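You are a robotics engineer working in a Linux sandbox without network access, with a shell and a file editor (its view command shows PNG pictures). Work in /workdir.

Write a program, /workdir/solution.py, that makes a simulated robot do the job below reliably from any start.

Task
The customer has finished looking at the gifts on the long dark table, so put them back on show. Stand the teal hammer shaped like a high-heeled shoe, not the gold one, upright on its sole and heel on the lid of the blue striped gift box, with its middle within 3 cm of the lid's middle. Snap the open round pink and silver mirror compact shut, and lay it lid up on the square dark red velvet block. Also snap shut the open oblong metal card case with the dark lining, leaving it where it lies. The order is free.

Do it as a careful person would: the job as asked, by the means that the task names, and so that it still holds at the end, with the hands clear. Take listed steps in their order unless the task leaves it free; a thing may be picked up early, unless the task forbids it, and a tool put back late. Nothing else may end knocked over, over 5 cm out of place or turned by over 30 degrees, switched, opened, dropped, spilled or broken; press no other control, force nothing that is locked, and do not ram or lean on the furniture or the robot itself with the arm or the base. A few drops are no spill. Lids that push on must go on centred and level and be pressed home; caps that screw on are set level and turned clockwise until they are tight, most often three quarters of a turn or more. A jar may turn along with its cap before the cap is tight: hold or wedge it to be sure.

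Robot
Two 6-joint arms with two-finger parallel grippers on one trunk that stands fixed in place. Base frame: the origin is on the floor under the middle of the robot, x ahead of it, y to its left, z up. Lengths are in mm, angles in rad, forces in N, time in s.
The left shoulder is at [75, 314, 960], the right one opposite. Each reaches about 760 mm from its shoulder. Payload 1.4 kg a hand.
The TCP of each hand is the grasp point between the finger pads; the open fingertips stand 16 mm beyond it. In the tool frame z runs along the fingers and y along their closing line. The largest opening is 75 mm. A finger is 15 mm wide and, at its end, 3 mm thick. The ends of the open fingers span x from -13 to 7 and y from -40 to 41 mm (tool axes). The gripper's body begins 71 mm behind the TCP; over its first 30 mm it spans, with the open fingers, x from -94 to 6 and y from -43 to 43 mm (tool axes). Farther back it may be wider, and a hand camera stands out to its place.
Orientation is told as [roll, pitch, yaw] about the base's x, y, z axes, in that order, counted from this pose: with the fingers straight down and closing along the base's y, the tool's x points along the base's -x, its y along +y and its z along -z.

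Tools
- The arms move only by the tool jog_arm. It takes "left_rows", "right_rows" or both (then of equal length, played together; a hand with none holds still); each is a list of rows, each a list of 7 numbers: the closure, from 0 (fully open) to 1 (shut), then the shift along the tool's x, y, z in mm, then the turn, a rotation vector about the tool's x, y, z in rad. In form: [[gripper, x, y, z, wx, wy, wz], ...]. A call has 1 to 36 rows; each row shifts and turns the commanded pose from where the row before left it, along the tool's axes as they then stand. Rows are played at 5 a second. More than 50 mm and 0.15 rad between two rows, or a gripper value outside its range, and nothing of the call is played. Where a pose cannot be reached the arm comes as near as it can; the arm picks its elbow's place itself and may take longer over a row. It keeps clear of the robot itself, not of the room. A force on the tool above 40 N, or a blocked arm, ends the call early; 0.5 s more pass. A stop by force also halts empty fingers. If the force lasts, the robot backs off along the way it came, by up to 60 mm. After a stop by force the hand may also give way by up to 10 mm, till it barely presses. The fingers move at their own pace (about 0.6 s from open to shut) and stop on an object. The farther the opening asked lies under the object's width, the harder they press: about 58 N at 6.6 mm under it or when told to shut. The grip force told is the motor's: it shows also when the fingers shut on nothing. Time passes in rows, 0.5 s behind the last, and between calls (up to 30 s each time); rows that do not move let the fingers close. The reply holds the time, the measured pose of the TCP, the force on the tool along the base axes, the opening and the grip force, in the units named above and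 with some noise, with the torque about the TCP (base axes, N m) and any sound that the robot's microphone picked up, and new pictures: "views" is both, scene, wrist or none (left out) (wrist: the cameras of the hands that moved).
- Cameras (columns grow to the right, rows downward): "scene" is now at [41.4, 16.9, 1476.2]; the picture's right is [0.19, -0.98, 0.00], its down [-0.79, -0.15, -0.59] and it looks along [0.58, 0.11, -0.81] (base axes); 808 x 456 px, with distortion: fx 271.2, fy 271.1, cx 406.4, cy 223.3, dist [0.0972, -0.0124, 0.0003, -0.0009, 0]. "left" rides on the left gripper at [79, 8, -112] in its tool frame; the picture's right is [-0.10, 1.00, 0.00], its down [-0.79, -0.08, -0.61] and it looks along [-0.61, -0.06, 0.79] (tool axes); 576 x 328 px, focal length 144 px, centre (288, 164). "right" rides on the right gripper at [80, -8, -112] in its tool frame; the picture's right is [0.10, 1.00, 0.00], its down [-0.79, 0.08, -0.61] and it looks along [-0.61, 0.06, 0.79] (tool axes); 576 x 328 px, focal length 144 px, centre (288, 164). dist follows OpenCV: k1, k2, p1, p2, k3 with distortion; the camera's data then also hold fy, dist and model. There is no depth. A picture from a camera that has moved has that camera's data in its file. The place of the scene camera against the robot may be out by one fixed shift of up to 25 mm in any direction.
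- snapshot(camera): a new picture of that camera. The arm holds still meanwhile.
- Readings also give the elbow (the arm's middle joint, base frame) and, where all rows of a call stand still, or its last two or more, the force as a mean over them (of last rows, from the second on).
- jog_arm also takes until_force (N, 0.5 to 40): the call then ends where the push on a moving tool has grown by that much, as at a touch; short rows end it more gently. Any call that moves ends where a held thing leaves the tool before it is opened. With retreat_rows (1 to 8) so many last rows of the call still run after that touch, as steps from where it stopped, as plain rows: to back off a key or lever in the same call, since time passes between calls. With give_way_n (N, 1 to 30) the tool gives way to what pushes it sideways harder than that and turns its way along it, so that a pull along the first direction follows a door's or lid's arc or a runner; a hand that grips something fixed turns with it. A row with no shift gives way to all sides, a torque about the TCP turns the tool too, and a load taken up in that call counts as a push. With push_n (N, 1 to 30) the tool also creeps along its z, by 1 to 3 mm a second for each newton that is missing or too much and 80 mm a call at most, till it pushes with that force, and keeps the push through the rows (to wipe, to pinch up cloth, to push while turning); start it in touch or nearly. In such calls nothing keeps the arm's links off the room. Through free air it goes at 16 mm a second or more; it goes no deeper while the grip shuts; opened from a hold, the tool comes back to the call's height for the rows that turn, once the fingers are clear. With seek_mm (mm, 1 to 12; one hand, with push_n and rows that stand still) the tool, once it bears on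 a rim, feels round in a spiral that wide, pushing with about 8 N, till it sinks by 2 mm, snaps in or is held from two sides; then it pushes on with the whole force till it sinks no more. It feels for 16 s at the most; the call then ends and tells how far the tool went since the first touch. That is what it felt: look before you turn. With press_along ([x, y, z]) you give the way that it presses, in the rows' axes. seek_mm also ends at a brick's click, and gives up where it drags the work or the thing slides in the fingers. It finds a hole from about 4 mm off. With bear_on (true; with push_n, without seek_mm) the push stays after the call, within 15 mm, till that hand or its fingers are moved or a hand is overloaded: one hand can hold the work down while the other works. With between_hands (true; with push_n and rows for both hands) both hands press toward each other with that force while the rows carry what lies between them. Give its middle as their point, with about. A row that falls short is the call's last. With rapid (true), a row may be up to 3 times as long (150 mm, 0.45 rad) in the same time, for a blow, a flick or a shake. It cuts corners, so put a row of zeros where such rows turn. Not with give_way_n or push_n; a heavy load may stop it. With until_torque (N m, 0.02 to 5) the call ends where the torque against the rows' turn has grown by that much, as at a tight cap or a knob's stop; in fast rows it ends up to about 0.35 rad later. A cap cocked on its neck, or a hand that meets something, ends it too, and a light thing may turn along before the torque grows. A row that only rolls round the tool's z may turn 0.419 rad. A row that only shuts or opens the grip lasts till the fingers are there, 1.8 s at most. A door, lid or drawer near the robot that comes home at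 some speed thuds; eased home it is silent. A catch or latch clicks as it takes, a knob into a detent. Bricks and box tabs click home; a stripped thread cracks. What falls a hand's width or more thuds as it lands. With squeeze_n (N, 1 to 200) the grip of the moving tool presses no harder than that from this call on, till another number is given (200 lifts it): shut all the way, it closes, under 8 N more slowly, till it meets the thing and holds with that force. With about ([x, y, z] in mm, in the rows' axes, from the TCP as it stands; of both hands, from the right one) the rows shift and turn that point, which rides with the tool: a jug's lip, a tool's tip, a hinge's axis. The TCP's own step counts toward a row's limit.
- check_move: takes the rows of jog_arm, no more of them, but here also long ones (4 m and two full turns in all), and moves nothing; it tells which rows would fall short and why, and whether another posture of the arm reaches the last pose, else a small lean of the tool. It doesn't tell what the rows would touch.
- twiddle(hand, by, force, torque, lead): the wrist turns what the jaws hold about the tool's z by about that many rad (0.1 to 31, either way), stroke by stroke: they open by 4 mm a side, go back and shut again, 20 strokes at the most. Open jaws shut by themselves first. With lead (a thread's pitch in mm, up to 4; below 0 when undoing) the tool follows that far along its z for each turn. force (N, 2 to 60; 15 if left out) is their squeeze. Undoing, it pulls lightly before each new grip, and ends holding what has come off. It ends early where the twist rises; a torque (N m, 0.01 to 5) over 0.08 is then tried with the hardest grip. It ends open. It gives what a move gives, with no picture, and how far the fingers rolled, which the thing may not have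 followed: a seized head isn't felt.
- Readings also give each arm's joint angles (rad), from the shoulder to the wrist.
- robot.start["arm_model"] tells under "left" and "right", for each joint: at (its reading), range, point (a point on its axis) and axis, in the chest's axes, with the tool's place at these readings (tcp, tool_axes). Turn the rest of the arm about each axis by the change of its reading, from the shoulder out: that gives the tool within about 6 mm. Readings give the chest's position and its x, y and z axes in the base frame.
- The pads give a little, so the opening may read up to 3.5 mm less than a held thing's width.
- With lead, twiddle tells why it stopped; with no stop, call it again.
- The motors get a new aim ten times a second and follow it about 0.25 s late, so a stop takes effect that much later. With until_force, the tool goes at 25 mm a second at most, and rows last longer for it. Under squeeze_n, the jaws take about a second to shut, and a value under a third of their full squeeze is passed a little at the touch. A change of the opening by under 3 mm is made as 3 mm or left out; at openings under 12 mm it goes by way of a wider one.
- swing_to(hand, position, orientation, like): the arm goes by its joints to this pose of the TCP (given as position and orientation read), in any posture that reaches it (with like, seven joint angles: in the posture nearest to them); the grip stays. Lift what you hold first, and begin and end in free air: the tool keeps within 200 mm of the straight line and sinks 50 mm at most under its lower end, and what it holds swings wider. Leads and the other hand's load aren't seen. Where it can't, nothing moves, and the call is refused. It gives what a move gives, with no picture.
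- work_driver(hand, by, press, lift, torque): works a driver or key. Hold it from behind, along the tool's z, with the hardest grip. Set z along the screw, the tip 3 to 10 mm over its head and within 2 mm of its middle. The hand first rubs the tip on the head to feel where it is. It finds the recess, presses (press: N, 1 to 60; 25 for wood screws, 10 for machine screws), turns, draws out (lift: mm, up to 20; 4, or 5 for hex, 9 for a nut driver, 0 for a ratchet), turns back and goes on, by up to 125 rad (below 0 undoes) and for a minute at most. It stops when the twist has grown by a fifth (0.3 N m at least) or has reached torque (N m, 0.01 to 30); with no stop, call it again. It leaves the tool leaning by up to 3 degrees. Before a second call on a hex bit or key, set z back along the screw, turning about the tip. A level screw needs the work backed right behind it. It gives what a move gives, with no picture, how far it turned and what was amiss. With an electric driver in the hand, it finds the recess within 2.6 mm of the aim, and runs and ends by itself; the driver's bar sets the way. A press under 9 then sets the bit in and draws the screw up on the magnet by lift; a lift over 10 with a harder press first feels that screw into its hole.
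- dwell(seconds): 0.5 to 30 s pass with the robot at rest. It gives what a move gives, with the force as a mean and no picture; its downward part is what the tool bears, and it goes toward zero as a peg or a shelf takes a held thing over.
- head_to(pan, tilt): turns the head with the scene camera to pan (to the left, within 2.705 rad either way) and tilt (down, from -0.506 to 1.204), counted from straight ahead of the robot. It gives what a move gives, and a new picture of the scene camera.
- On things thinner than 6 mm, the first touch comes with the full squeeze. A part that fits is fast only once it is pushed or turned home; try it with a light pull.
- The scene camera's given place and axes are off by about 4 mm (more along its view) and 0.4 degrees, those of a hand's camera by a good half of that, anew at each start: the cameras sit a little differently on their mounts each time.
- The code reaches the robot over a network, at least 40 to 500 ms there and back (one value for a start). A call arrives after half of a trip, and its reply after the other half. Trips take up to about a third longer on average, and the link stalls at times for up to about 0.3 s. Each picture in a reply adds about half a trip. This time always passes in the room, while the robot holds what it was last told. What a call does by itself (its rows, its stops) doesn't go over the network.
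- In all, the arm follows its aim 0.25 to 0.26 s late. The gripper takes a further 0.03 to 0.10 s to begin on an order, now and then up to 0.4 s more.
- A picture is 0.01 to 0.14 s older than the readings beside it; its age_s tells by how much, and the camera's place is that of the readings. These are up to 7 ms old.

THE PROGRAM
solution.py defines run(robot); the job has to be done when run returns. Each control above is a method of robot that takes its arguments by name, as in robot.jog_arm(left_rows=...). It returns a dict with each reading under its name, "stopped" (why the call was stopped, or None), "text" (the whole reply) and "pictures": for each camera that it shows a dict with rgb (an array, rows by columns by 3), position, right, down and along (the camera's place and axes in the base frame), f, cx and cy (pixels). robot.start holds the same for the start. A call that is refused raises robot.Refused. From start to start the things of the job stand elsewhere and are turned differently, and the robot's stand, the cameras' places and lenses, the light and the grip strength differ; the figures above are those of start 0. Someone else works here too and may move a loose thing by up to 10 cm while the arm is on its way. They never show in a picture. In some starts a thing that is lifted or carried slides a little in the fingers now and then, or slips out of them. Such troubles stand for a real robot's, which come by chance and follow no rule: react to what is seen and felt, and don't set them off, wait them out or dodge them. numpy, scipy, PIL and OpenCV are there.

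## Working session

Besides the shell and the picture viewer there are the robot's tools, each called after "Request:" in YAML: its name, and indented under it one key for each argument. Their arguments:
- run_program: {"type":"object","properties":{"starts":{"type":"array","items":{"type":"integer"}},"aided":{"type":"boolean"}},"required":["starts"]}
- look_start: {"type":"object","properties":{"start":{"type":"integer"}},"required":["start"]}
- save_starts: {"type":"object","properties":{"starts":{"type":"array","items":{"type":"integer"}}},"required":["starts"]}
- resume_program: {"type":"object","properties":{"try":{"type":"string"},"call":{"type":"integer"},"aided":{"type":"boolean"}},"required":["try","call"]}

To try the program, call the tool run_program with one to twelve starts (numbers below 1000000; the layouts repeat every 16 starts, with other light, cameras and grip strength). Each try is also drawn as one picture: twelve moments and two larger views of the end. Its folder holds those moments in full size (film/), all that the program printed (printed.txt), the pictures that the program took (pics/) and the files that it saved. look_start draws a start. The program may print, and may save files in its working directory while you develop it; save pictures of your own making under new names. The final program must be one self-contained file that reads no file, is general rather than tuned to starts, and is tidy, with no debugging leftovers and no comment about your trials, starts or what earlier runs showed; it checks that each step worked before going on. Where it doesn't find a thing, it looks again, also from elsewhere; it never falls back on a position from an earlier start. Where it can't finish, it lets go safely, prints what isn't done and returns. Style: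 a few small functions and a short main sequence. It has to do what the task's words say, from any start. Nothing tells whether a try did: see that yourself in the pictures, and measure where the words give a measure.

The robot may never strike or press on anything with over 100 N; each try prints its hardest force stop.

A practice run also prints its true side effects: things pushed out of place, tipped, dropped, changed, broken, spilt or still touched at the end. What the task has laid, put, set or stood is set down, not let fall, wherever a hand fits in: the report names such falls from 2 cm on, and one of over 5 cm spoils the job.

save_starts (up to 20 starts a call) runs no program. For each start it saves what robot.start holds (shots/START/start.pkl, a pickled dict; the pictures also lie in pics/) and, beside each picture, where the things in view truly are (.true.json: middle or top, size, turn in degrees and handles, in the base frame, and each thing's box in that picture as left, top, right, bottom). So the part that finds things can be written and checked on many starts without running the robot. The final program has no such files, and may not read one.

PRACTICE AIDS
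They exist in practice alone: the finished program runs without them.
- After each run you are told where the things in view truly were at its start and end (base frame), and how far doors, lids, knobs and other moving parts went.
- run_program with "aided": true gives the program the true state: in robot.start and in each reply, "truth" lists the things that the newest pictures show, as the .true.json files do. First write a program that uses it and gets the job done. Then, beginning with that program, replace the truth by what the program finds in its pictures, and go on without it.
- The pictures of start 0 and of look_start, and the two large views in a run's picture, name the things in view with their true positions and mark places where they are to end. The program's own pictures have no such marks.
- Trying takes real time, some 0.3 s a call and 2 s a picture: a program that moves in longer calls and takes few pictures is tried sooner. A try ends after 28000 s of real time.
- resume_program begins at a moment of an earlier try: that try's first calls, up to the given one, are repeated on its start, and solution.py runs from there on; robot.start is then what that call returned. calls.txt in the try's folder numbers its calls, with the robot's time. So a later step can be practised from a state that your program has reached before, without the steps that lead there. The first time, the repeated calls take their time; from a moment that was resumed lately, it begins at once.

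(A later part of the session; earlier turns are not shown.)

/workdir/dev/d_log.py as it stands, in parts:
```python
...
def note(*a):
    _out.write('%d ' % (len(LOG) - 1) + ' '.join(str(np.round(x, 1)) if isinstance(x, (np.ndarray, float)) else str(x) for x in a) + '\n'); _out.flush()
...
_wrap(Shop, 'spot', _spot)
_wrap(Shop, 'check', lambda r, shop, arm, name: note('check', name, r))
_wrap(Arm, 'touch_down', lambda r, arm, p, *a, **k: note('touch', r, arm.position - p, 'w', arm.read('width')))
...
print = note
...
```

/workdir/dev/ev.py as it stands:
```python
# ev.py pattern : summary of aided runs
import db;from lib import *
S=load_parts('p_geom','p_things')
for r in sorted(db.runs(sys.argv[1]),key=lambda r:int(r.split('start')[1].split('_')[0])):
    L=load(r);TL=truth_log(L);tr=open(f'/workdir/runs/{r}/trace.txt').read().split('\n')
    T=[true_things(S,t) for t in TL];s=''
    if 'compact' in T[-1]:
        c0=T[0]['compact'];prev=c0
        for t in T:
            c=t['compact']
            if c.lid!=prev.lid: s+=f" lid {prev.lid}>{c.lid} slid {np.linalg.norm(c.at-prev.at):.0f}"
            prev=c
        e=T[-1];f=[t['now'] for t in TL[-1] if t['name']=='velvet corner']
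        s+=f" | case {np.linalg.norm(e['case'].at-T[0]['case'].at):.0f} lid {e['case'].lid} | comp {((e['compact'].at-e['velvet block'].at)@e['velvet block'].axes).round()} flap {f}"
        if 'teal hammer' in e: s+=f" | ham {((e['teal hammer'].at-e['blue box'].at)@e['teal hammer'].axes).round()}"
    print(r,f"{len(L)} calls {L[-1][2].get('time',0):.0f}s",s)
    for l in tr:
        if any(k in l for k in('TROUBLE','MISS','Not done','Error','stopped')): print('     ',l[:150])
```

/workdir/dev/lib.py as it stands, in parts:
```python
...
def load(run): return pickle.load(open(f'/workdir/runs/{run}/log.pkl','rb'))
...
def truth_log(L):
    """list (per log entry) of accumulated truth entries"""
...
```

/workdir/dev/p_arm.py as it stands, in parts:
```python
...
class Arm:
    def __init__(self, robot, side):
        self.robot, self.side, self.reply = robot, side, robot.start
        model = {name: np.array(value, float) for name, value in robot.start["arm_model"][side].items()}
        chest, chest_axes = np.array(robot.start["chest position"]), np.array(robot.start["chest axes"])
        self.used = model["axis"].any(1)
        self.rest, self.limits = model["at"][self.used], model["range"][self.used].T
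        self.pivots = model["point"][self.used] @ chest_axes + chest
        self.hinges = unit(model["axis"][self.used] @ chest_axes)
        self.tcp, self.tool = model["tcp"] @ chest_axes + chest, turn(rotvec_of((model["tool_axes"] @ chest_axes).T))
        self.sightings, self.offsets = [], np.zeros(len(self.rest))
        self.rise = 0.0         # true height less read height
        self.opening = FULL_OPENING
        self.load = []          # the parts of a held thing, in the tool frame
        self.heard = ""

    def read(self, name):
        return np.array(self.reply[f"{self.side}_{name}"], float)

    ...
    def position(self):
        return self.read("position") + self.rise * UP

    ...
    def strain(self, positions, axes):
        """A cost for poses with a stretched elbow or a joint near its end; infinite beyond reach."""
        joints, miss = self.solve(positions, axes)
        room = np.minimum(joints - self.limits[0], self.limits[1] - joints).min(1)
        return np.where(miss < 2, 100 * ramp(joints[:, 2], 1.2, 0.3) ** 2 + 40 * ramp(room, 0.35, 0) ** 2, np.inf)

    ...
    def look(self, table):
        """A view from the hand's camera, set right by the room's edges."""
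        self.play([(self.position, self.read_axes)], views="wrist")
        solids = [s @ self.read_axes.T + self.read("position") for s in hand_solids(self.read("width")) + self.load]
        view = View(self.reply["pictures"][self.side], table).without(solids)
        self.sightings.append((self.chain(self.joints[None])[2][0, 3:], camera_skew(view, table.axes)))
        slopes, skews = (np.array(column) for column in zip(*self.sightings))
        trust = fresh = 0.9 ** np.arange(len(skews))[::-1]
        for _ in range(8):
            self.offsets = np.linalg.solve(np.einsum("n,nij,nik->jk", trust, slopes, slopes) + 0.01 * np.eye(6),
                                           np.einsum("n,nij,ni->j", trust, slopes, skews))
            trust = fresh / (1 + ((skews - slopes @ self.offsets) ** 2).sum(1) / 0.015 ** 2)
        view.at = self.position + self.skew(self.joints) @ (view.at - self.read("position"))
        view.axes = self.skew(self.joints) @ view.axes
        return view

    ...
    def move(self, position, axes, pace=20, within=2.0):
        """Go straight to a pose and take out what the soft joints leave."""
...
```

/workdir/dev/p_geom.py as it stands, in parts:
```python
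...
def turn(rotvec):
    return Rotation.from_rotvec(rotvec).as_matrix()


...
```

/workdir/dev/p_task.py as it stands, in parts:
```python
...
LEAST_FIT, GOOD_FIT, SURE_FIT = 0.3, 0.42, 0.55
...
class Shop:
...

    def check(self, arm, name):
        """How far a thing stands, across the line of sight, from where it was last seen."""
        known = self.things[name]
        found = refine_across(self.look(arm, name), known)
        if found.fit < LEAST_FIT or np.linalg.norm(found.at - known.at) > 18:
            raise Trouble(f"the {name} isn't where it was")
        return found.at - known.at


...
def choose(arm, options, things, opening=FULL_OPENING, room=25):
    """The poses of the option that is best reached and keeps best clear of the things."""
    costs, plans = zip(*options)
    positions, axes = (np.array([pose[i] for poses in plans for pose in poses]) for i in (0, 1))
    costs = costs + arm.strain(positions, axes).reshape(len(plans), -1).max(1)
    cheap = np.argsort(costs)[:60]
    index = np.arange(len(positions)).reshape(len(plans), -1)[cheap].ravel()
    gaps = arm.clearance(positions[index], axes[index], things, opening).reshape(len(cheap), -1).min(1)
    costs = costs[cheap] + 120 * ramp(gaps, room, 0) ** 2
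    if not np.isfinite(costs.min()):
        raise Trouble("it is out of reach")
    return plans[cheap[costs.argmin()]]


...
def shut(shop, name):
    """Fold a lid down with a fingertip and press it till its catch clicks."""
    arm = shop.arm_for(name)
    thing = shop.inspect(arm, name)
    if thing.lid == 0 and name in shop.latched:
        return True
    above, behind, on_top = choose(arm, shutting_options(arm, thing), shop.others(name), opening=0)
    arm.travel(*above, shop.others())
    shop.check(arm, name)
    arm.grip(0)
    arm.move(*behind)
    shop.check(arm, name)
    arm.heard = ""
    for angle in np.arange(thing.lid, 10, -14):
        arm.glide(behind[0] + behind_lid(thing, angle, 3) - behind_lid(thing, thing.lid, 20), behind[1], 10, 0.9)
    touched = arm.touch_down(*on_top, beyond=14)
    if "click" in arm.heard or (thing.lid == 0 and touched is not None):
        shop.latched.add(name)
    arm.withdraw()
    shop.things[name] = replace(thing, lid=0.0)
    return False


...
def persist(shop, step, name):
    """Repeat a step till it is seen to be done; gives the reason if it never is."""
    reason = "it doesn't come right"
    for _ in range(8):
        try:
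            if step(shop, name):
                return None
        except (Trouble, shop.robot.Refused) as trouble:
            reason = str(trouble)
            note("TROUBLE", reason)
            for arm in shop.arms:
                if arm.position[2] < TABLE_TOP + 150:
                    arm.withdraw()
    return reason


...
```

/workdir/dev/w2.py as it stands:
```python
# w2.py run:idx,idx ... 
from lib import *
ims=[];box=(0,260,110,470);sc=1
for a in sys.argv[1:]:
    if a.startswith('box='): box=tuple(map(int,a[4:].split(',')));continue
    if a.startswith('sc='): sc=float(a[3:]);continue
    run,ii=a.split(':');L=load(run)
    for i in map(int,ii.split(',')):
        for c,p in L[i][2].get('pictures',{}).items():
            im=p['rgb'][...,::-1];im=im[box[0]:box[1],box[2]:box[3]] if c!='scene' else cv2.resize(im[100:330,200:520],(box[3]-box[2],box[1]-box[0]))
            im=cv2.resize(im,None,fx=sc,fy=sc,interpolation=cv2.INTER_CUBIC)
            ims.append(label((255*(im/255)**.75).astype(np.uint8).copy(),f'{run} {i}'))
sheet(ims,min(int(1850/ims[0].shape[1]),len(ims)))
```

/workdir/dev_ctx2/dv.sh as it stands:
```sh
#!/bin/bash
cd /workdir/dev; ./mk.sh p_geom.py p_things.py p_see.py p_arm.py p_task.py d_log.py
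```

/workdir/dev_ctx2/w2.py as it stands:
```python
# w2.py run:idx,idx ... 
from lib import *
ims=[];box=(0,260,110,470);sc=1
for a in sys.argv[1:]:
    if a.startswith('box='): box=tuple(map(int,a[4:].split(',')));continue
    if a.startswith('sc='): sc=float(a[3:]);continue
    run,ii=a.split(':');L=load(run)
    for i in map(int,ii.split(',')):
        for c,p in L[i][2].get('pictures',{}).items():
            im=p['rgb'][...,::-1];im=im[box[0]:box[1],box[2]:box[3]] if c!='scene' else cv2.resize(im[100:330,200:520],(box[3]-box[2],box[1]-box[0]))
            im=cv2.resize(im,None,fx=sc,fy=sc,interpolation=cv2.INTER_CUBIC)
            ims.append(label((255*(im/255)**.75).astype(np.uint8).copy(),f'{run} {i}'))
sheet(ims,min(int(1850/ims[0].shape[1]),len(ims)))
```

View /workdir/v/a.png

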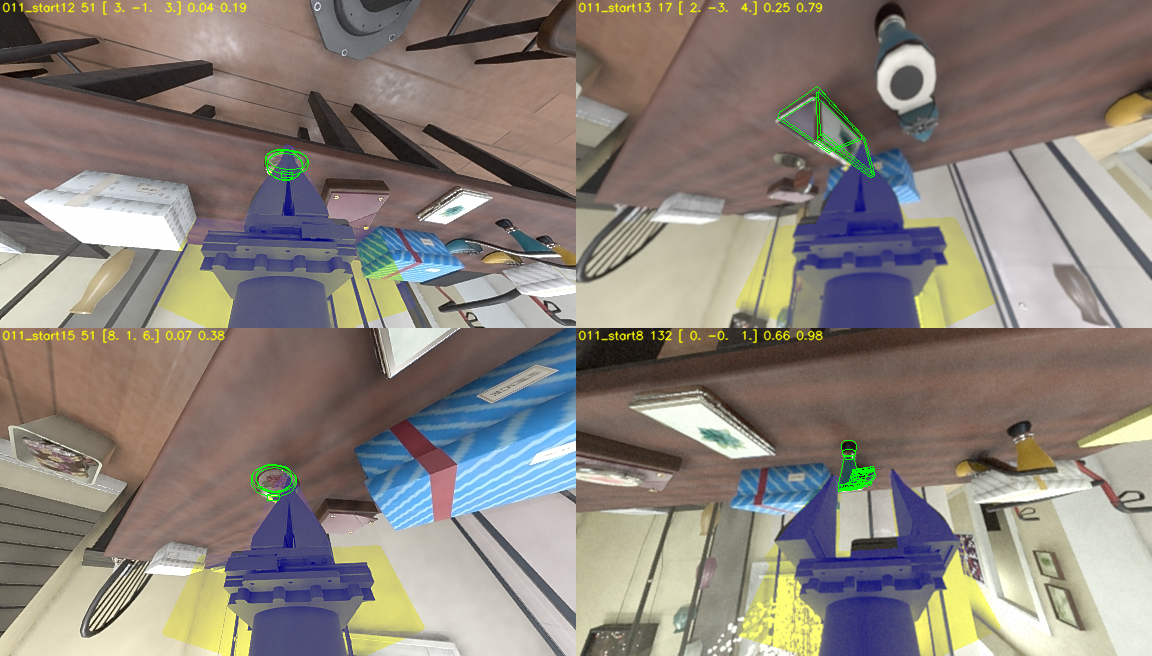

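```bash
cd /workdir/dev; python3 - <<'E'
def sub(s,a,b):
    assert s.count(a)==1,(s.count(a),a);return s.replace(a,b)
s=open('p_task.py').read()
s=sub(s,"def check(self, arm, name):","def check(self, arm, name, least=LEAST_FIT):")
s=sub(s,"if found.fit < LEAST_FIT or np.linalg.norm(found.at - known.at) > 18:","if found.fit < least or np.linalg.norm(found.at - known.at) > 18:")
s=sub(s,'''    arm.move(*behind)
    shop.check(arm, name)
''','''    arm.move(*behind)
    shop.check(arm, name, least=-0.1)   # the fingers may hide it by now
''')
s=sub(s,'''    costs = costs + arm.strain(positions, axes).reshape(len(plans), -1).max(1)
''','''    costs = costs + arm.strain(positions, axes).reshape(len(plans), -1).max(1)
    costs += 8 * max(0, arm.setbacks - 1) * np.random.default_rng(arm.setbacks).random(len(plans))
''')
s=sub(s,'''    """The poses of the option that is best reached and keeps best clear of the things."""''','''    """The poses of the option that is best reached and keeps best clear of the things.

    After repeated setbacks, options that are nearly as good get their turn.
    """''')
s=sub(s,'''    for _ in range(8):
        try:
''','''    for arm in shop.arms:
        arm.setbacks = 0
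    for _ in range(8):
        try:
''')
s=sub(s,'''            for arm in shop.arms:
                if arm.position[2]''','''            for arm in shop.arms:
                arm.setbacks += 1
                if arm.position[2]''')
open('p_task.py','w').write(s)
s=open('p_arm.py').read()
s=sub(s,'''        self.heard = ""

''','''        self.heard = ""
        self.setbacks = 0       # how often the present step has gone wrong

''')
open('p_arm.py','w').write(s)
s=open('d_log.py').read()
s=s.replace("lambda r, shop, arm, name: note('check'","lambda r, shop, arm, name, **k: note('check'")
open('d_log.py','w').write(s)
E
./dv.sh
```

```text
1099 ../solution.py
```

Request:
run_program:
  starts: [28,29,31,16,17,18,21,22,23,20]
  aided: true

```text
start 28: the program ran to its end; ended at 377 s after 206 calls; force stops 0; side effects: none; picture: runs/012_start28/film.png
truly, at the start (base frame, mm): shoe hammer middle [522.0, 268.0, 798.0], turned 0.0 degrees; stock box lid middle [590.0, 89.0, 823.0], turned -90.0 degrees; pink mirror compact lid middle [380.0, -253.0, 793.0], turned to 100.1 degrees (shut 0.0, open 115.0); mirror compact middle [415.0, -247.0, 763.0], turned 99.0 degrees; velvet plinth middle [461.0, -116.0, 775.0], turned 11.0 degrees; teal card case lid middle [430.0, 132.0, 803.0], turned to 100.0 degrees (shut 0.0, open 115.0); velvet corner middle [486.0, -80.0, 791.0], turned to 14.0 degrees (shut 0.0, open 26.0); shoe hammer middle [555.0, 459.0, 798.0], turned 0.0 degrees; card case middle [430.0, 89.0, 765.0], turned -90.0 degrees; stock box middle [590.0, 89.0, 794.0], turned -90.0 degrees; order pad middle [470.0, 776.0, 766.0], turned -86.0 degrees
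truly, at the end (base frame, mm): shoe hammer middle [605.0, 81.0, 871.0], turned -61.0 degrees; stock box lid middle [592.0, 88.0, 823.0], turned -90.0 degrees; pink mirror compact lid middle [454.0, -119.0, 800.0], turned to -0.0 degrees (shut 0.0, open 115.0); mirror compact middle [454.0, -119.0, 793.0], turned 115.0 degrees; velvet plinth middle [460.0, -114.0, 775.0], turned 10.0 degrees; teal card case lid middle [430.0, 89.0, 773.0], turned to -0.0 degrees (shut 0.0, open 115.0); order pad middle [470.0, 776.0, 766.0], turned -86.0 degrees; shoe hammer middle [555.0, 459.0, 798.0], turned 0.0 degrees
truly, parts that move: pink mirror compact lid turns from 0 (shut) to 115 (open) degrees: 100.1 at the start, -0 to 100.1 on the way, -0 at the end; teal card case lid turns from 0 (shut) to 115 (open) degrees: 100 at the start, -0 to 100 on the way, -0 at the end; velvet corner turns from 0 (shut) to 26 (open) degrees: 14 at the start, 14 to 14 on the way, 14 at the end; brass tack slides from 0 (shut) to 9 (open) mm: 0 at the start, 0 to 0 on the way, 0 at the end

start 29: the program ran to its end; ended at 337 s after 183 calls; force stops 0; side effects: none; picture: runs/012_start29/film.png
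truly, at the start (base frame, mm): shoe hammer middle [573.0, 205.0, 798.0], turned 0.0 degrees; stock box lid middle [723.0, 80.0, 823.0], turned -90.0 degrees; pink mirror compact lid middle [629.0, -27.0, 793.0], turned to 100.1 degrees (shut 0.0, open 115.0); mirror compact middle [594.0, -30.0, 763.0], turned -85.0 degrees; velvet plinth middle [698.0, -154.0, 775.0], turned 101.0 degrees; teal card case lid middle [563.0, 123.0, 803.0], turned to 100.0 degrees (shut 0.0, open 115.0); card case middle [563.0, 80.0, 765.0], turned -90.0 degrees; order pad middle [520.0, 726.0, 766.0], turned -86.0 degrees; shoe hammer middle [688.0, 450.0, 798.0], turned 0.0 degrees
truly, at the end (base frame, mm): shoe hammer middle [723.0, 80.0, 871.0], turned -45.0 degrees; stock box lid middle [723.0, 80.0, 823.0], turned -90.0 degrees; pink mirror compact lid middle [701.0, -162.0, 800.0], turned to -0.0 degrees (shut 0.0, open 115.0); velvet plinth middle [698.0, -154.0, 775.0], turned 101.0 degrees; teal card case lid middle [562.0, 79.0, 773.0], turned to -0.0 degrees (shut 0.0, open 115.0)
truly, parts that move: pink mirror compact lid turns from 0 (shut) to 115 (open) degrees: 100.1 at the start, -0 to 101.5 on the way, -0 at the end; teal card case lid turns from 0 (shut) to 115 (open) degrees: 100 at the start, -0 to 100 on the way, -0 at the end; velvet corner turns from 0 (shut) to 26 (open) degrees: 14 at the start, 13.9 to 14 on the way, 13.9 at the end; brass tack slides from 0 (shut) to 9 (open) mm: 0 at the start, 0 to 0 on the way, 0 at the end

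start 31: the program ran to its end; ended at 311 s after 167 calls; force stops 0; side effects: none; picture: runs/012_start31/film.png
truly, at the start (base frame, mm): shoe hammer middle [454.0, 485.0, 798.0], turned 0.0 degrees; stock box lid middle [540.0, 201.0, 823.0], turned -90.0 degrees; pink mirror compact lid middle [441.0, 35.0, 793.0], turned to 100.1 degrees (shut 0.0, open 115.0); mirror compact middle [465.0, 10.0, 763.0], turned 44.0 degrees; velvet plinth middle [627.0, 36.0, 775.0], turned 40.0 degrees; teal card case lid middle [380.0, 244.0, 803.0], turned to 100.0 degrees (shut 0.0, open 115.0); shoe hammer middle [505.0, 571.0, 798.0], turned 0.0 degrees; card case middle [380.0, 201.0, 765.0], turned -90.0 degrees; order pad middle [420.0, 776.0, 766.0], turned -86.0 degrees; stock box middle [540.0, 201.0, 794.0], turned -90.0 degrees; velvet corner middle [631.0, 79.0, 791.0], turned to 14.0 degrees (shut 0.0, open 26.0)
truly, at the end (base frame, mm): shoe hammer middle [545.0, 194.0, 871.0], turned -65.0 degrees; stock box lid middle [541.0, 200.0, 823.0], turned -90.0 degrees; pink mirror compact lid middle [628.0, 25.0, 800.0], turned to -0.0 degrees (shut 0.0, open 115.0); velvet plinth middle [627.0, 36.0, 775.0], turned 40.0 degrees; teal card case lid middle [380.0, 200.0, 773.0], turned to -0.0 degrees (shut 0.0, open 115.0); shoe hammer middle [505.0, 571.0, 798.0], turned 0.0 degrees; order pad middle [420.0, 776.0, 766.0], turned -86.0 degrees; stock box lid middle [500.0, -476.0, 815.0], turned -89.0 degrees; stock box middle [500.0, -476.0, 790.0], turned -89.0 degrees
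truly, parts that move: pink mirror compact lid turns from 0 (shut) to 115 (open) degrees: 100.1 at the start, -0 to 100.1 on the way, -0 at the end; teal card case lid turns from 0 (shut) to 115 (open) degrees: 100 at the start, -0 to 100 on the way, -0 at the end; velvet corner turns from 0 (shut) to 26 (open) degrees: 14 at the start, 13.9 to 14 on the way, 13.9 at the end; brass tack slides from 0 (shut) to 9 (open) mm: 0 at the start, 0 to 0 on the way, 0 at the end

start 16: the program ran to its end; ended at 611 s after 202 calls; force stops 0; side effects: hammer shelf tipped; picture: runs/012_start16/film.png
truly, at the start (base frame, mm): shoe hammer middle [522.0, 503.0, 798.0], turned 0.0 degrees; stock box lid middle [540.0, 202.0, 823.0], turned -90.0 degrees; pink mirror compact lid middle [453.0, -72.0, 793.0], turned to 100.1 degrees (shut 0.0, open 115.0); mirror compact middle [442.0, -105.0, 763.0], turned -19.0 degrees; velvet plinth middle [601.0, -16.0, 775.0], turned -152.0 degrees; teal card case lid middle [380.0, 245.0, 803.0], turned to 100.0 degrees (shut 0.0, open 115.0); card case middle [380.0, 202.0, 765.0], turned -90.0 degrees; stock box middle [540.0, 202.0, 794.0], turned -90.0 degrees; velvet corner middle [589.0, -58.0, 791.0], turned to 14.0 degrees (shut 0.0, open 26.0); shoe hammer middle [505.0, 572.0, 798.0], turned 0.0 degrees
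truly, at the end (base frame, mm): shoe hammer middle [427.0, 160.0, 782.0], turned -146.0 degrees; stock box lid middle [577.0, 201.0, 823.0], turned -85.0 degrees; pink mirror compact lid middle [611.0, -4.0, 800.0], turned to -0.0 degrees (shut 0.0, open 115.0); mirror compact middle [611.0, -3.0, 793.0], turned -16.0 degrees; velvet plinth middle [601.0, -16.0, 775.0], turned -152.0 degrees; teal card case lid middle [358.0, 208.0, 773.0], turned to -0.0 degrees (shut 0.0, open 115.0); shoe hammer middle [505.0, 572.0, 798.0], turned 0.0 degrees; stock box lid middle [500.0, -526.0, 815.0], turned -89.0 degrees; stock box middle [500.0, -526.0, 790.0], turned -89.0 degrees
truly, parts that move: pink mirror compact lid turns from 0 (shut) to 115 (open) degrees: 100.1 at the start, -0 to 100.1 on the way, -0 at the end; teal card case lid turns from 0 (shut) to 115 (open) degrees: 100 at the start, -0 to 100 on the way, -0 at the end; velvet corner turns from 0 (shut) to 26 (open) degrees: 14 at the start, 14 to 14 on the way, 14 at the end; brass tack slides from 0 (shut) to 9 (open) mm: 0 at the start, 0 to 0 on the way, 0 at the end

start 17: the program ran to its end; ended at 377 s after 173 calls; force stops 0; side effects: none; picture: runs/012_start17/film.png
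truly, at the start (base frame, mm): shoe hammer middle [414.0, 474.0, 798.0], turned 0.0 degrees; stock box lid middle [540.0, 183.0, 823.0], turned -90.0 degrees; pink mirror compact lid middle [438.0, -18.0, 793.0], turned to 100.1 degrees (shut 0.0, open 115.0); mirror compact middle [429.0, -52.0, 763.0], turned -14.0 degrees; velvet plinth middle [541.0, -115.0, 775.0], turned -160.0 degrees; teal card case lid middle [380.0, 226.0, 803.0], turned to 100.0 degrees (shut 0.0, open 115.0); card case middle [380.0, 183.0, 765.0], turned -90.0 degrees; stock box middle [540.0, 183.0, 794.0], turned -90.0 degrees; velvet corner middle [523.0, -155.0, 791.0], turned to 14.0 degrees (shut 0.0, open 26.0); shoe hammer middle [505.0, 553.0, 798.0], turned 0.0 degrees
truly, at the end (base frame, mm): shoe hammer middle [544.0, 177.0, 871.0], turned -66.0 degrees; stock box lid middle [540.0, 183.0, 823.0], turned -90.0 degrees; pink mirror compact lid middle [541.0, -109.0, 800.0], turned to -0.0 degrees (shut 0.0, open 115.0); mirror compact middle [541.0, -109.0, 793.0], turned -24.0 degrees; velvet plinth middle [541.0, -115.0, 775.0], turned -160.0 degrees; teal card case lid middle [381.0, 181.0, 773.0], turned to -0.0 degrees (shut 0.0, open 115.0); order pad middle [420.0, 726.0, 766.0], turned -86.0 degrees; shoe hammer middle [505.0, 553.0, 798.0], turned 0.0 degrees; stock box lid middle [500.0, -526.0, 815.0], turned -89.0 degrees; stock box middle [500.0, -526.0, 790.0], turned -89.0 degrees
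truly, parts that move: pink mirror compact lid turns from 0 (shut) to 115 (open) degrees: 100.1 at the start, -0 to 100.1 on the way, -0 at the end; teal card case lid turns from 0 (shut) to 115 (open) degrees: 100 at the start, -0 to 100 on the way, -0 at the end; velvet corner turns from 0 (shut) to 26 (open) degrees: 14 at the start, 13.9 to 14 on the way, 13.9 at the end; brass tack slides from 0 (shut) to 9 (open) mm: 0 at the start, 0 to 0 on the way, 0 at the end

start 18: the program ran to its end; ended at 374 s after 170 calls; force stops 0; side effects: none; picture: runs/012_start18/film.png
truly, at the start (base frame, mm): shoe hammer middle [572.0, 263.0, 798.0], turned 0.0 degrees; stock box lid middle [612.0, 80.0, 823.0], turned -90.0 degrees; pink mirror compact lid middle [396.0, -294.0, 793.0], turned to 100.1 degrees (shut 0.0, open 115.0); mirror compact middle [426.0, -276.0, 763.0], turned 120.0 degrees; velvet plinth middle [593.0, -186.0, 775.0], turned 154.0 degrees; teal card case lid middle [452.0, 123.0, 803.0], turned to 100.0 degrees (shut 0.0, open 115.0); velvet corner middle [552.0, -200.0, 791.0], turned to 14.0 degrees (shut 0.0, open 26.0); shoe hammer middle [577.0, 450.0, 798.0], turned 0.0 degrees; stock box lid middle [500.0, -526.0, 815.0], turned -89.0 degrees; order pad middle [420.0, 726.0, 766.0], turned -86.0 degrees; card case middle [452.0, 80.0, 765.0], turned -90.0 degrees; stock box middle [500.0, -526.0, 790.0], turned -89.0 degrees
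truly, at the end (base frame, mm): shoe hammer middle [624.0, 68.0, 871.0], turned -56.0 degrees; stock box lid middle [612.0, 80.0, 823.0], turned -90.0 degrees; pink mirror compact lid middle [609.0, -182.0, 800.0], turned to -0.0 degrees (shut 0.0, open 115.0); mirror compact middle [609.0, -182.0, 793.0], turned 130.0 degrees; velvet plinth middle [593.0, -186.0, 775.0], turned 154.0 degrees; teal card case lid middle [452.0, 78.0, 773.0], turned to -0.0 degrees (shut 0.0, open 115.0); order pad middle [420.0, 726.0, 766.0], turned -86.0 degrees; stock box lid middle [500.0, -526.0, 815.0], turned -89.0 degrees; stock box middle [500.0, -526.0, 790.0], turned -89.0 degrees
truly, parts that move: pink mirror compact lid turns from 0 (shut) to 115 (open) degrees: 100.1 at the start, -0 to 100.1 on the way, -0 at the end; teal card case lid turns from 0 (shut) to 115 (open) degrees: 100 at the start, -0 to 100 on the way, -0 at the end; velvet corner turns from 0 (shut) to 26 (open) degrees: 14 at the start, 14 to 14 on the way, 14 at the end; brass tack slides from 0 (shut) to 9 (open) mm: 0 at the start, 0 to 0 on the way, 0 at the end

start 21: the program ran to its end; ended at 448 s after 226 calls; force stops 0; side effects: none; picture: runs/012_start21/film.png
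truly, at the start (base frame, mm): shoe hammer middle [586.0, 410.0, 798.0], turned 0.0 degrees; stock box lid middle [640.0, 162.0, 823.0], turned -90.0 degrees; pink mirror compact lid middle [490.0, -167.0, 793.0], turned to 100.1 degrees (shut 0.0, open 115.0); mirror compact middle [485.0, -201.0, 763.0], turned -9.0 degrees; velvet plinth middle [670.0, -131.0, 775.0], turned 95.0 degrees; teal card case lid middle [480.0, 205.0, 803.0], turned to 100.0 degrees (shut 0.0, open 115.0); shoe hammer middle [605.0, 532.0, 798.0], turned 0.0 degrees; velvet corner middle [636.0, -103.0, 791.0], turned to 14.0 degrees (shut 0.0, open 26.0); card case middle [480.0, 162.0, 765.0], turned -90.0 degrees; order pad middle [520.0, 726.0, 766.0], turned -86.0 degrees
truly, at the end (base frame, mm): shoe hammer middle [657.0, 149.0, 871.0], turned -56.0 degrees; stock box lid middle [640.0, 162.0, 823.0], turned -90.0 degrees; pink mirror compact lid middle [688.0, -132.0, 800.0], turned to -0.0 degrees (shut 0.0, open 115.0); mirror compact middle [688.0, -131.0, 793.0], turned -32.0 degrees; velvet plinth middle [670.0, -131.0, 775.0], turned 95.0 degrees; teal card case lid middle [481.0, 160.0, 773.0], turned to -0.0 degrees (shut 0.0, open 115.0)
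truly, parts that move: pink mirror compact lid turns from 0 (shut) to 115 (open) degrees: 100.1 at the start, -0 to 100.1 on the way, -0 at the end; teal card case lid turns from 0 (shut) to 115 (open) degrees: 100 at the start, -0 to 100 on the way, -0 at the end; velvet corner turns from 0 (shut) to 26 (open) degrees: 14 at the start, 13.9 to 14 on the way, 13.9 at the end; brass tack slides from 0 (shut) to 9 (open) mm: 0 at the start, 0 to 0 on the way, 0 at the end

start 22: the program ran to its end; ended at 374 s after 171 calls; force stops 0; side effects: none; picture: runs/012_start22/film.png
truly, at the start (base frame, mm): shoe hammer middle [457.0, 230.0, 798.0], turned 0.0 degrees; stock box lid middle [627.0, 80.0, 823.0], turned -90.0 degrees; pink mirror compact lid middle [552.0, -77.0, 793.0], turned to 100.1 degrees (shut 0.0, open 115.0); mirror compact middle [527.0, -101.0, 763.0], turned -46.0 degrees; velvet plinth middle [648.0, -266.0, 775.0], turned -18.0 degrees; teal card case lid middle [467.0, 123.0, 803.0], turned to 100.0 degrees (shut 0.0, open 115.0); shoe hammer middle [592.0, 450.0, 798.0], turned 0.0 degrees; card case middle [467.0, 80.0, 765.0], turned -90.0 degrees; order pad middle [470.0, 726.0, 766.0], turned -86.0 degrees
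truly, at the end (base frame, mm): shoe hammer middle [637.0, 77.0, 871.0], turned -54.0 degrees; stock box lid middle [627.0, 80.0, 823.0], turned -90.0 degrees; pink mirror compact lid middle [640.0, -272.0, 800.0], turned to -0.0 degrees (shut 0.0, open 115.0); mirror compact middle [640.0, -272.0, 793.0], turned -66.0 degrees; velvet plinth middle [648.0, -266.0, 775.0], turned -18.0 degrees; teal card case lid middle [468.0, 79.0, 773.0], turned to -0.0 degrees (shut 0.0, open 115.0); order pad middle [470.0, 726.0, 766.0], turned -86.0 degrees; stock box lid middle [550.0, -526.0, 815.0], turned -89.0 degrees
truly, parts that move: pink mirror compact lid turns from 0 (shut) to 115 (open) degrees: 100.1 at the start, -0 to 100.1 on the way, -0 at the end; teal card case lid turns from 0 (shut) to 115 (open) degrees: 100 at the start, -0 to 100 on the way, -0 at the end; velvet corner turns from 0 (shut) to 26 (open) degrees: 14 at the start, 14 to 14 on the way, 14 at the end; brass tack slides from 0 (shut) to 9 (open) mm: 0 at the start, 0 to 0 on the way, 0 at the end

start 23: the program ran to its end; ended at 403 s after 204 calls; force stops 0; side effects: none; picture: runs/012_start23/film.png
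truly, at the start (base frame, mm): shoe hammer middle [594.0, 478.0, 798.0], turned 0.0 degrees; stock box lid middle [590.0, 202.0, 823.0], turned -90.0 degrees; pink mirror compact lid middle [465.0, -21.0, 793.0], turned to 100.1 degrees (shut 0.0, open 115.0); mirror compact middle [434.0, -4.0, 763.0], turned -119.0 degrees; velvet plinth middle [684.0, -126.0, 775.0], turned -169.0 degrees; teal card case lid middle [430.0, 245.0, 803.0], turned to 100.0 degrees (shut 0.0, open 115.0); shoe hammer middle [555.0, 572.0, 798.0], turned 0.0 degrees; card case middle [430.0, 202.0, 765.0], turned -90.0 degrees
truly, at the end (base frame, mm): shoe hammer middle [597.0, 192.0, 871.0], turned -57.0 degrees; stock box lid middle [590.0, 202.0, 823.0], turned -90.0 degrees; pink mirror compact lid middle [701.0, -113.0, 800.0], turned to -0.0 degrees (shut 0.0, open 115.0); velvet plinth middle [684.0, -126.0, 775.0], turned -169.0 degrees; teal card case lid middle [431.0, 200.0, 773.0], turned to -0.0 degrees (shut 0.0, open 115.0); shoe hammer middle [555.0, 572.0, 798.0], turned 0.0 degrees; order pad middle [470.0, 776.0, 766.0], turned -86.0 degrees
truly, parts that move: pink mirror compact lid turns from 0 (shut) to 115 (open) degrees: 100.1 at the start, -0 to 100.1 on the way, -0 at the end; teal card case lid turns from 0 (shut) to 115 (open) degrees: 100 at the start, -0 to 100 on the way, -0 at the end; velvet corner turns from 0 (shut) to 26 (open) degrees: 14 at the start, 13.9 to 14 on the way, 13.9 at the end; brass tack slides from 0 (shut) to 9 (open) mm: 0 at the start, 0 to 0 on the way, 0 at the end

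start 20: the program ran to its end; ended at 337 s after 183 calls; force stops 0; side effects: none; picture: runs/012_start20/film.png
truly, at the start (base frame, mm): shoe hammer middle [688.0, 261.0, 798.0], turned 0.0 degrees; stock box lid middle [660.0, 80.0, 823.0], turned -90.0 degrees; pink mirror compact lid middle [431.0, -142.0, 793.0], turned to 100.1 degrees (shut 0.0, open 115.0); mirror compact middle [421.0, -109.0, 763.0], turned -163.0 degrees; velvet plinth middle [639.0, -123.0, 775.0], turned 58.0 degrees; teal card case lid middle [500.0, 123.0, 803.0], turned to 100.0 degrees (shut 0.0, open 115.0); card case middle [500.0, 80.0, 765.0], turned -90.0 degrees; shoe hammer middle [625.0, 450.0, 798.0], turned 0.0 degrees; velvet corner middle [630.0, -81.0, 791.0], turned to 14.0 degrees (shut 0.0, open 26.0); order pad middle [470.0, 726.0, 766.0], turned -86.0 degrees
truly, at the end (base frame, mm): shoe hammer middle [669.0, 77.0, 871.0], turned -57.0 degrees; stock box lid middle [660.0, 80.0, 823.0], turned -90.0 degrees; pink mirror compact lid middle [641.0, -221.0, 800.0], turned to -0.0 degrees (shut 0.0, open 115.0); mirror compact middle [641.0, -221.0, 793.0], turned 116.0 degrees; velvet plinth middle [630.0, -213.0, 775.0], turned 60.0 degrees; teal card case lid middle [500.0, 79.0, 773.0], turned to -0.0 degrees (shut 0.0, open 115.0); order pad middle [470.0, 726.0, 766.0], turned -86.0 degrees; stock box lid middle [550.0, -526.0, 815.0], turned -89.0 degrees
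truly, parts that move: pink mirror compact lid turns from 0 (shut) to 115 (open) degrees: 100.1 at the start, -0 to 100.1 on the way, -0 at the end; teal card case lid turns from 0 (shut) to 115 (open) degrees: 100 at the start, -0 to 100 on the way, -0 at the end; velvet corner turns from 0 (shut) to 26 (open) degrees: 14 at the start, 14 to 14 on the way, 14 at the end; brass tack slides from 0 (shut) to 9 (open) mm: 0 at the start, 0 to 0 on the way, 0 at the end
```

```bash
cd /workdir/dev; python3 - <<'E'
s=open('ev.py').read()
a=s.index("        c0=T[0]");b=s.index("        e=T[-1]")
s=s[:a]+'''        c=[t['compact'] for t in T];k=[j for j in range(1,len(c)) if c[j].lid!=c[j-1].lid]
        if k: s+=f" lid slid {np.linalg.norm(c[k[-1]].at-c[k[0]-1].at):.0f}"
'''+s[b:]
s=s.replace("'MISS',","")
open('ev.py','w').write(s)
E
python3 ev.py '012*'
```

```text
012_start16 203 calls 611s  lid slid 5 | case 23 lid 0 | comp [-15.  -7.  30.] flap [14.0] | ham [147. -50. -14.]
      181 TROUBLE the hammer can't be made out
      187 TROUBLE there is no sign of the hammer
      190 TROUBLE there is no sign of the hammer
      193 TROUBLE there is no sign of the hammer
      196 TROUBLE there is no sign of the hammer
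      199 TROUBLE there is no sign of the hammer
      202 TROUBLE there is no sign of the hammer
      202 Not done: standing the hammer on the gift box: there is no sign of the hammer.
012_start17 174 calls 377s  lid slid 9 | case 2 lid 0 | comp [-2. -6. 30.] flap [13.9] | ham [ 7.  1. 73.]
012_start18 171 calls 373s  lid slid 2 | case 2 lid 0 | comp [-13. -11.  30.] flap [14.0] | ham [17.  3. 73.]
012_start20 184 calls 337s  lid slid 1 | case 0 lid 0 | comp [ -1. -14.  30.] flap [14.0] | ham [ 7.  6. 73.]
012_start21 227 calls 448s  lid slid 16 | case 2 lid 0 | comp [ -2. -18.  30.] flap [13.9] | ham [20.  7. 73.]
      97   ! stopped in row 2 (right hand): the held thing left the tool; the commanded pose is now the measured one
      99 TROUBLE it slipped out of the fingers
      151 TROUBLE it is out of reach
      154 TROUBLE it is out of reach
      157 TROUBLE it is out of reach
      162 TROUBLE it is out of reach
      167 TROUBLE it is out of reach
      171 TROUBLE it is out of reach
      173 Not done: laying the compact on the velvet block: it is out of reach.
012_start22 172 calls 374s  lid slid 2 | case 1 lid 0 | comp [-6. -8. 30.] flap [14.0] | ham [ 8.  6. 73.]
012_start23 205 calls 403s  lid slid 1 | case 2 lid 0 | comp [-19. -10.  30.] flap [13.9] | ham [12.  0. 73.]
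      96   ! stopped in row 6 (right hand): the held thing left the tool; the commanded pose is now the measured one
      98 TROUBLE it slipped out of the fingers
012_start28 207 calls 377s  lid slid 2 | case 0 lid 0 | comp [-7. -4. 30.] flap [14.0] | ham [12.  8. 73.]
012_start29 184 calls 337s  lid slid 1 | case 1 lid 0 | comp [-8. -1. 30.] flap [13.9] | ham [ 0.  0. 73.]
012_start31 168 calls 311s  lid slid 4 | case 1 lid 0 | comp [-6. -8. 30.] flap [13.9] | ham [ 7.  1. 73.]
```

```bash
cd /workdir/dev; cat > tr.py <<'E'
# tr.py run a b : truth of moving things per call
from lib import *
L=load(sys.argv[1]);TL=truth_log(L);prev=None
for i in range(int(sys.argv[2]),int(sys.argv[3])+1):
    n,k,o=L[i];side='left' if 'left_rows' in k else 'right'
    cur={t['name']+str(t.get('size',[0])[0]):(t['centre'],t.get('yaw')) for t in TL[i][::-1] if t['name'] in('shoe hammer','stock box lid','mirror compact','velvet plinth','card case')}
    print(i,len(k.get(side+'_rows',[])),np.round(o[side+'_position']).astype(int),np.round(o[side+'_orientation'],2),o[side+'_width'],*[f"{n[:10]} {np.int32(c)} {y}" for n,(c,y) in cur.items() if prev and prev.get(n)!=(c,y)]);prev=cur
E
sed -n '/spot box/,/TROUBLE/p' ../runs/012_start16/trace.txt | cut -c1-130; python3 tr.py 012_start16 135 170;  sed -n '/^1[2-5][0-9] /p' ../runs/012_start21/trace.txt | cut -c1-130
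```

```text
124 spot box blue box (542 196 760) yaw -90 lid 0 fit 0.82 shown 0.95 rise -4.3
130 spot hammer teal hammer (523 509 760) yaw 0 lid 0 fit 0.73 shown 1.00 rise 0.0
130 plan [490. 508. 805.] h0 t30 [527. 221. 878.] h-60 t30
135 check hammer [ 0.5 -0.9  0.8]
137 check hammer [ 0.7 -2.7  1.2]
140 check hammer [ 1.6 -1.9  2.9]
143 picked 28.4
146 plan [492. 464. 828.] h0 t30
155 spot box blue box (540 195 760) yaw -90 lid 0 fit 0.79 shown 0.71 rise -3.2
163 touch 31.2 [10.9 -6.5 33.4] w 27.7
170 spot hammer teal hammer (436 233 760) yaw -40 lid 0 fit 0.12 shown 0.32 rise -3.2
173 spot hammer teal hammer (437 234 760) yaw -40 lid 0 fit 0.13 shown 0.32 rise -3.2
176 spot hammer teal hammer (438 163 760) yaw 43 lid 0 fit 0.08 shown 0.31 rise -3.2
181 spot hammer teal hammer (445 247 760) yaw -54 lid 0 fit 0.03 shown 0.35 rise -3.2
181 TROUBLE the hammer can't be made out
135 1 [478 509 858] [ 0.04 -0.56 -0.  ] 57.6
136 4 [482 507 826] [ 0.03 -0.54  0.  ] 57.6
137 1 [482 507 826] [ 0.03 -0.54  0.  ] 57.6
138 3 [489 504 805] [ 0.03 -0.54  0.01] 57.6
139 2 [492 506 806] [ 0.04 -0.56  0.01] 57.6
140 1 [492 506 806] [ 0.04 -0.56  0.01] 57.6
141 2 [490 507 806] [ 0.04 -0.55  0.01] 57.6
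142 2 [492 506 808] [ 0.04 -0.55  0.  ] 57.6
143 2 [492 506 808] [ 0.04 -0.55  0.  ] 28.4
144 3 [484 502 810] [ 0.02 -0.51  0.02] 28.4 shoe hamme [513 499 799] 0.0
145 3 [486 503 824] [ 0.02 -0.52  0.02] 28.1 shoe hamme [514 500 815] 1.0
146 2 [489 504 829] [ 0.03 -0.54  0.02] 28.1 shoe hamme [517 502 823] 1.0
147 6 [497 452 836] [ 0.06 -0.57  0.  ] 28.1 shoe hamme [523 452 832] 0.0
148 2 [497 452 836] [ 0.06 -0.58 -0.  ] 28.1 shoe hamme [523 451 832] 0.0
149 2 [496 448 835] [ 0.05 -0.57  0.  ] 28.1 shoe hamme [522 448 832] 0.0
150 2 [496 448 835] [ 0.04 -0.57  0.01] 28.1 shoe hamme [522 447 832] 1.0
151 7 [485 442 906] [ 0.01 -0.51  0.03] 27.7 shoe hamme [500 441 909] 4.0
152 3 [491 445 920] [ 0.02 -0.55  0.02] 27.7 shoe hamme [506 443 923] 2.0
153 24 [526 237 935] [ 0.11 -0.52 -1.08] 27.7 shoe hamme [533 226 939] -71.0
154 3 [523 230 924] [ 0.06 -0.53 -1.06] 27.7 shoe hamme [531 220 929] -63.0
155 1 [523 230 924] [ 0.06 -0.53 -1.06] 27.7
156 7 [533 214 915] [ 0.07 -0.58 -1.06] 27.7 stock box  [540 202 822] -90.0 shoe hamme [542 201 921] -61.0
157 2 [533 215 914] [ 0.07 -0.58 -1.07] 27.7 shoe hamme [542 201 921] -62.0
158 2 [533 215 914] [ 0.07 -0.58 -1.07] 27.7 stock box  [541 202 822] -90.0 shoe hamme [543 201 921] -62.0
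159 2 [534 214 914] [ 0.08 -0.58 -1.07] 27.7 shoe hamme [543 200 920] -62.0
160 2 [536 212 913] [ 0.08 -0.6  -1.08] 27.7 shoe hamme [546 197 920] -62.0
161 2 [538 210 913] [ 0.09 -0.61 -1.09] 27.7 shoe hamme [548 194 920] -63.0
162 2 [541 207 912] [ 0.1  -0.63 -1.1 ] 27.7 shoe hamme [551 189 919] -63.0
163 3 [537 213 915] [ 0.1  -0.58 -1.09] 27.7 stock box  [542 202 822] -90.0 shoe hamme [547 198 921] -63.0
164 2 [531 215 905] [ 0.06 -0.56 -1.07] 34.6 shoe hamme [531 217 918] -79.0
165 2 [531 215 905] [ 0.06 -0.56 -1.07] 54.7 stock box  [542 202 823] -90.0 shoe hamme [518 214 915] -101.0
166 7 [519 228 953] [ 0.03 -0.53 -1.04] 54.4 stock box  [577 201 823] -85.0 shoe hamme [425 160 783] -145.0 card case6 [358 208 765] -86.0
167 2 [519 229 954] [ 0.03 -0.53 -1.05] 74.5 shoe hamme [427 160 782] -146.0
168 24 [522 194 973] [ 0.02 -0.41 -0.22] 74.5
169 2 [522 192 963] [ 0.02 -0.39 -0.22] 74.5
170 1 [522 192 963] [ 0.02 -0.39 -0.22] 74.5
120 picked 52.8
122 plan [ 541. -237.  794.] h41 t45
130 spot block velvet block (676 -134 760) yaw 94 lid 0 fit 0.70 shown 1.00 rise 4.9
138 touch 5.7 [9.6 3.1 6.6] w 52.8
145 spot compact compact (692 -132 790) yaw 161 lid 0 fit 0.39 shown 1.00 rise 4.9
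148 spot compact compact (752 -119 760) yaw -127 lid 0 fit 0.65 shown 1.00 rise 4.9
151 spot compact compact (744 -82 760) yaw -62 lid 0 fit 0.73 shown 1.00 rise 4.9
151 TROUBLE it is out of reach
154 spot compact compact (751 -125 760) yaw 104 lid 0 fit 0.75 shown 1.00 rise 4.9
154 TROUBLE it is out of reach
157 spot compact compact (753 -123 760) yaw -112 lid 0 fit 0.64 shown 1.00 rise 4.9
157 TROUBLE it is out of reach
```

```bash
cd /workdir/dev; cat inh.py; python3 - <<'E'
from lib import *
L=load('012_start16')
for i in (143,150,151,155,164): print(i,[t for t in L[i][2].get('truth',[]) if t['name']=='shoe hammer'][:1])
E
python3 w2.py 012_start16:140,155 box=0,328,100,480 012_start17:150 2>&1 | tail -1; python3 w2.py box=0,328,100,480 sc=1.5 012_start16:140,155; ls ../runs/012_start16/film
```

```text
import db;from lib import *
from scipy.spatial.transform import Rotation as Rot
for r in [x for p in sys.argv[1:] for x in db.runs(p)]:
    L=load(r);print(r);last=None
    for i,(n,k,o) in enumerate(L):
        for side in('left','right'):
            if side+'_rows' not in k: continue
            w=o[side+'_width'];p=np.array(o[side+'_position']);R=Rot.from_euler('xyz',o[side+'_orientation']).as_matrix()@np.diag([-1,1,-1])
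            if 10<w<56 and o[side+'_finger_force']>20:
                if last is None or abs(w-last)>.35: print('   ',i,'w',w,'z',p[2],'t',o['time'])
                last=w
            else: last=None
            for t in o.get('truth',[]):
                if t['name'] in('shoe hammer','mirror compact') and np.linalg.norm(t['centre']-p)<52 and side in o.get('pictures',{}):
                    print('   ',i,t['name'][:4],'w',w,'z',p[2],'in tool',((t['centre']-p)@R).round(),'tilt',t['tilt'],'foot',t['foot_top_z'],'t',o['time'])
143 [{'name': 'shoe hammer', 'centre': [522.0, 503.0, 798.0], 'size': [168.0, 47.0, 76.0], 'yaw': 0.0, 'tilt': 0, 'foot_top_z': [760.0, 836.0]}]
150 [{'name': 'shoe hammer', 'centre': [522.0, 447.0, 832.0], 'size': [168.0, 47.0, 76.0], 'yaw': 1.0, 'tilt': 28, 'foot_top_z': [758.0, 906.0]}]
151 [{'name': 'shoe hammer', 'centre': [500.0, 441.0, 909.0], 'size': [168.0, 47.0, 76.0], 'yaw': 4.0, 'tilt': 72, 'foot_top_z': [817.0, 1001.0]}]
155 [{'name': 'shoe hammer', 'centre': [531.0, 220.0, 929.0], 'size': [168.0, 47.0, 76.0], 'yaw': -63.0, 'tilt': 75, 'foot_top_z': [838.0, 1021.0]}]
164 [{'name': 'shoe hammer', 'centre': [531.0, 217.0, 918.0], 'size': [168.0, 47.0, 76.0], 'yaw': -79.0, 'tilt': 79, 'foot_top_z': [827.0, 1009.0]}]
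00_0s.png
01_55s.png
02_77s.png
03_128s.png
04_181s.png
05_261s.png
06_327s.png
07_415s.png
08_496s.png
09_557s.png
10_583s.png
11_611s.png
```

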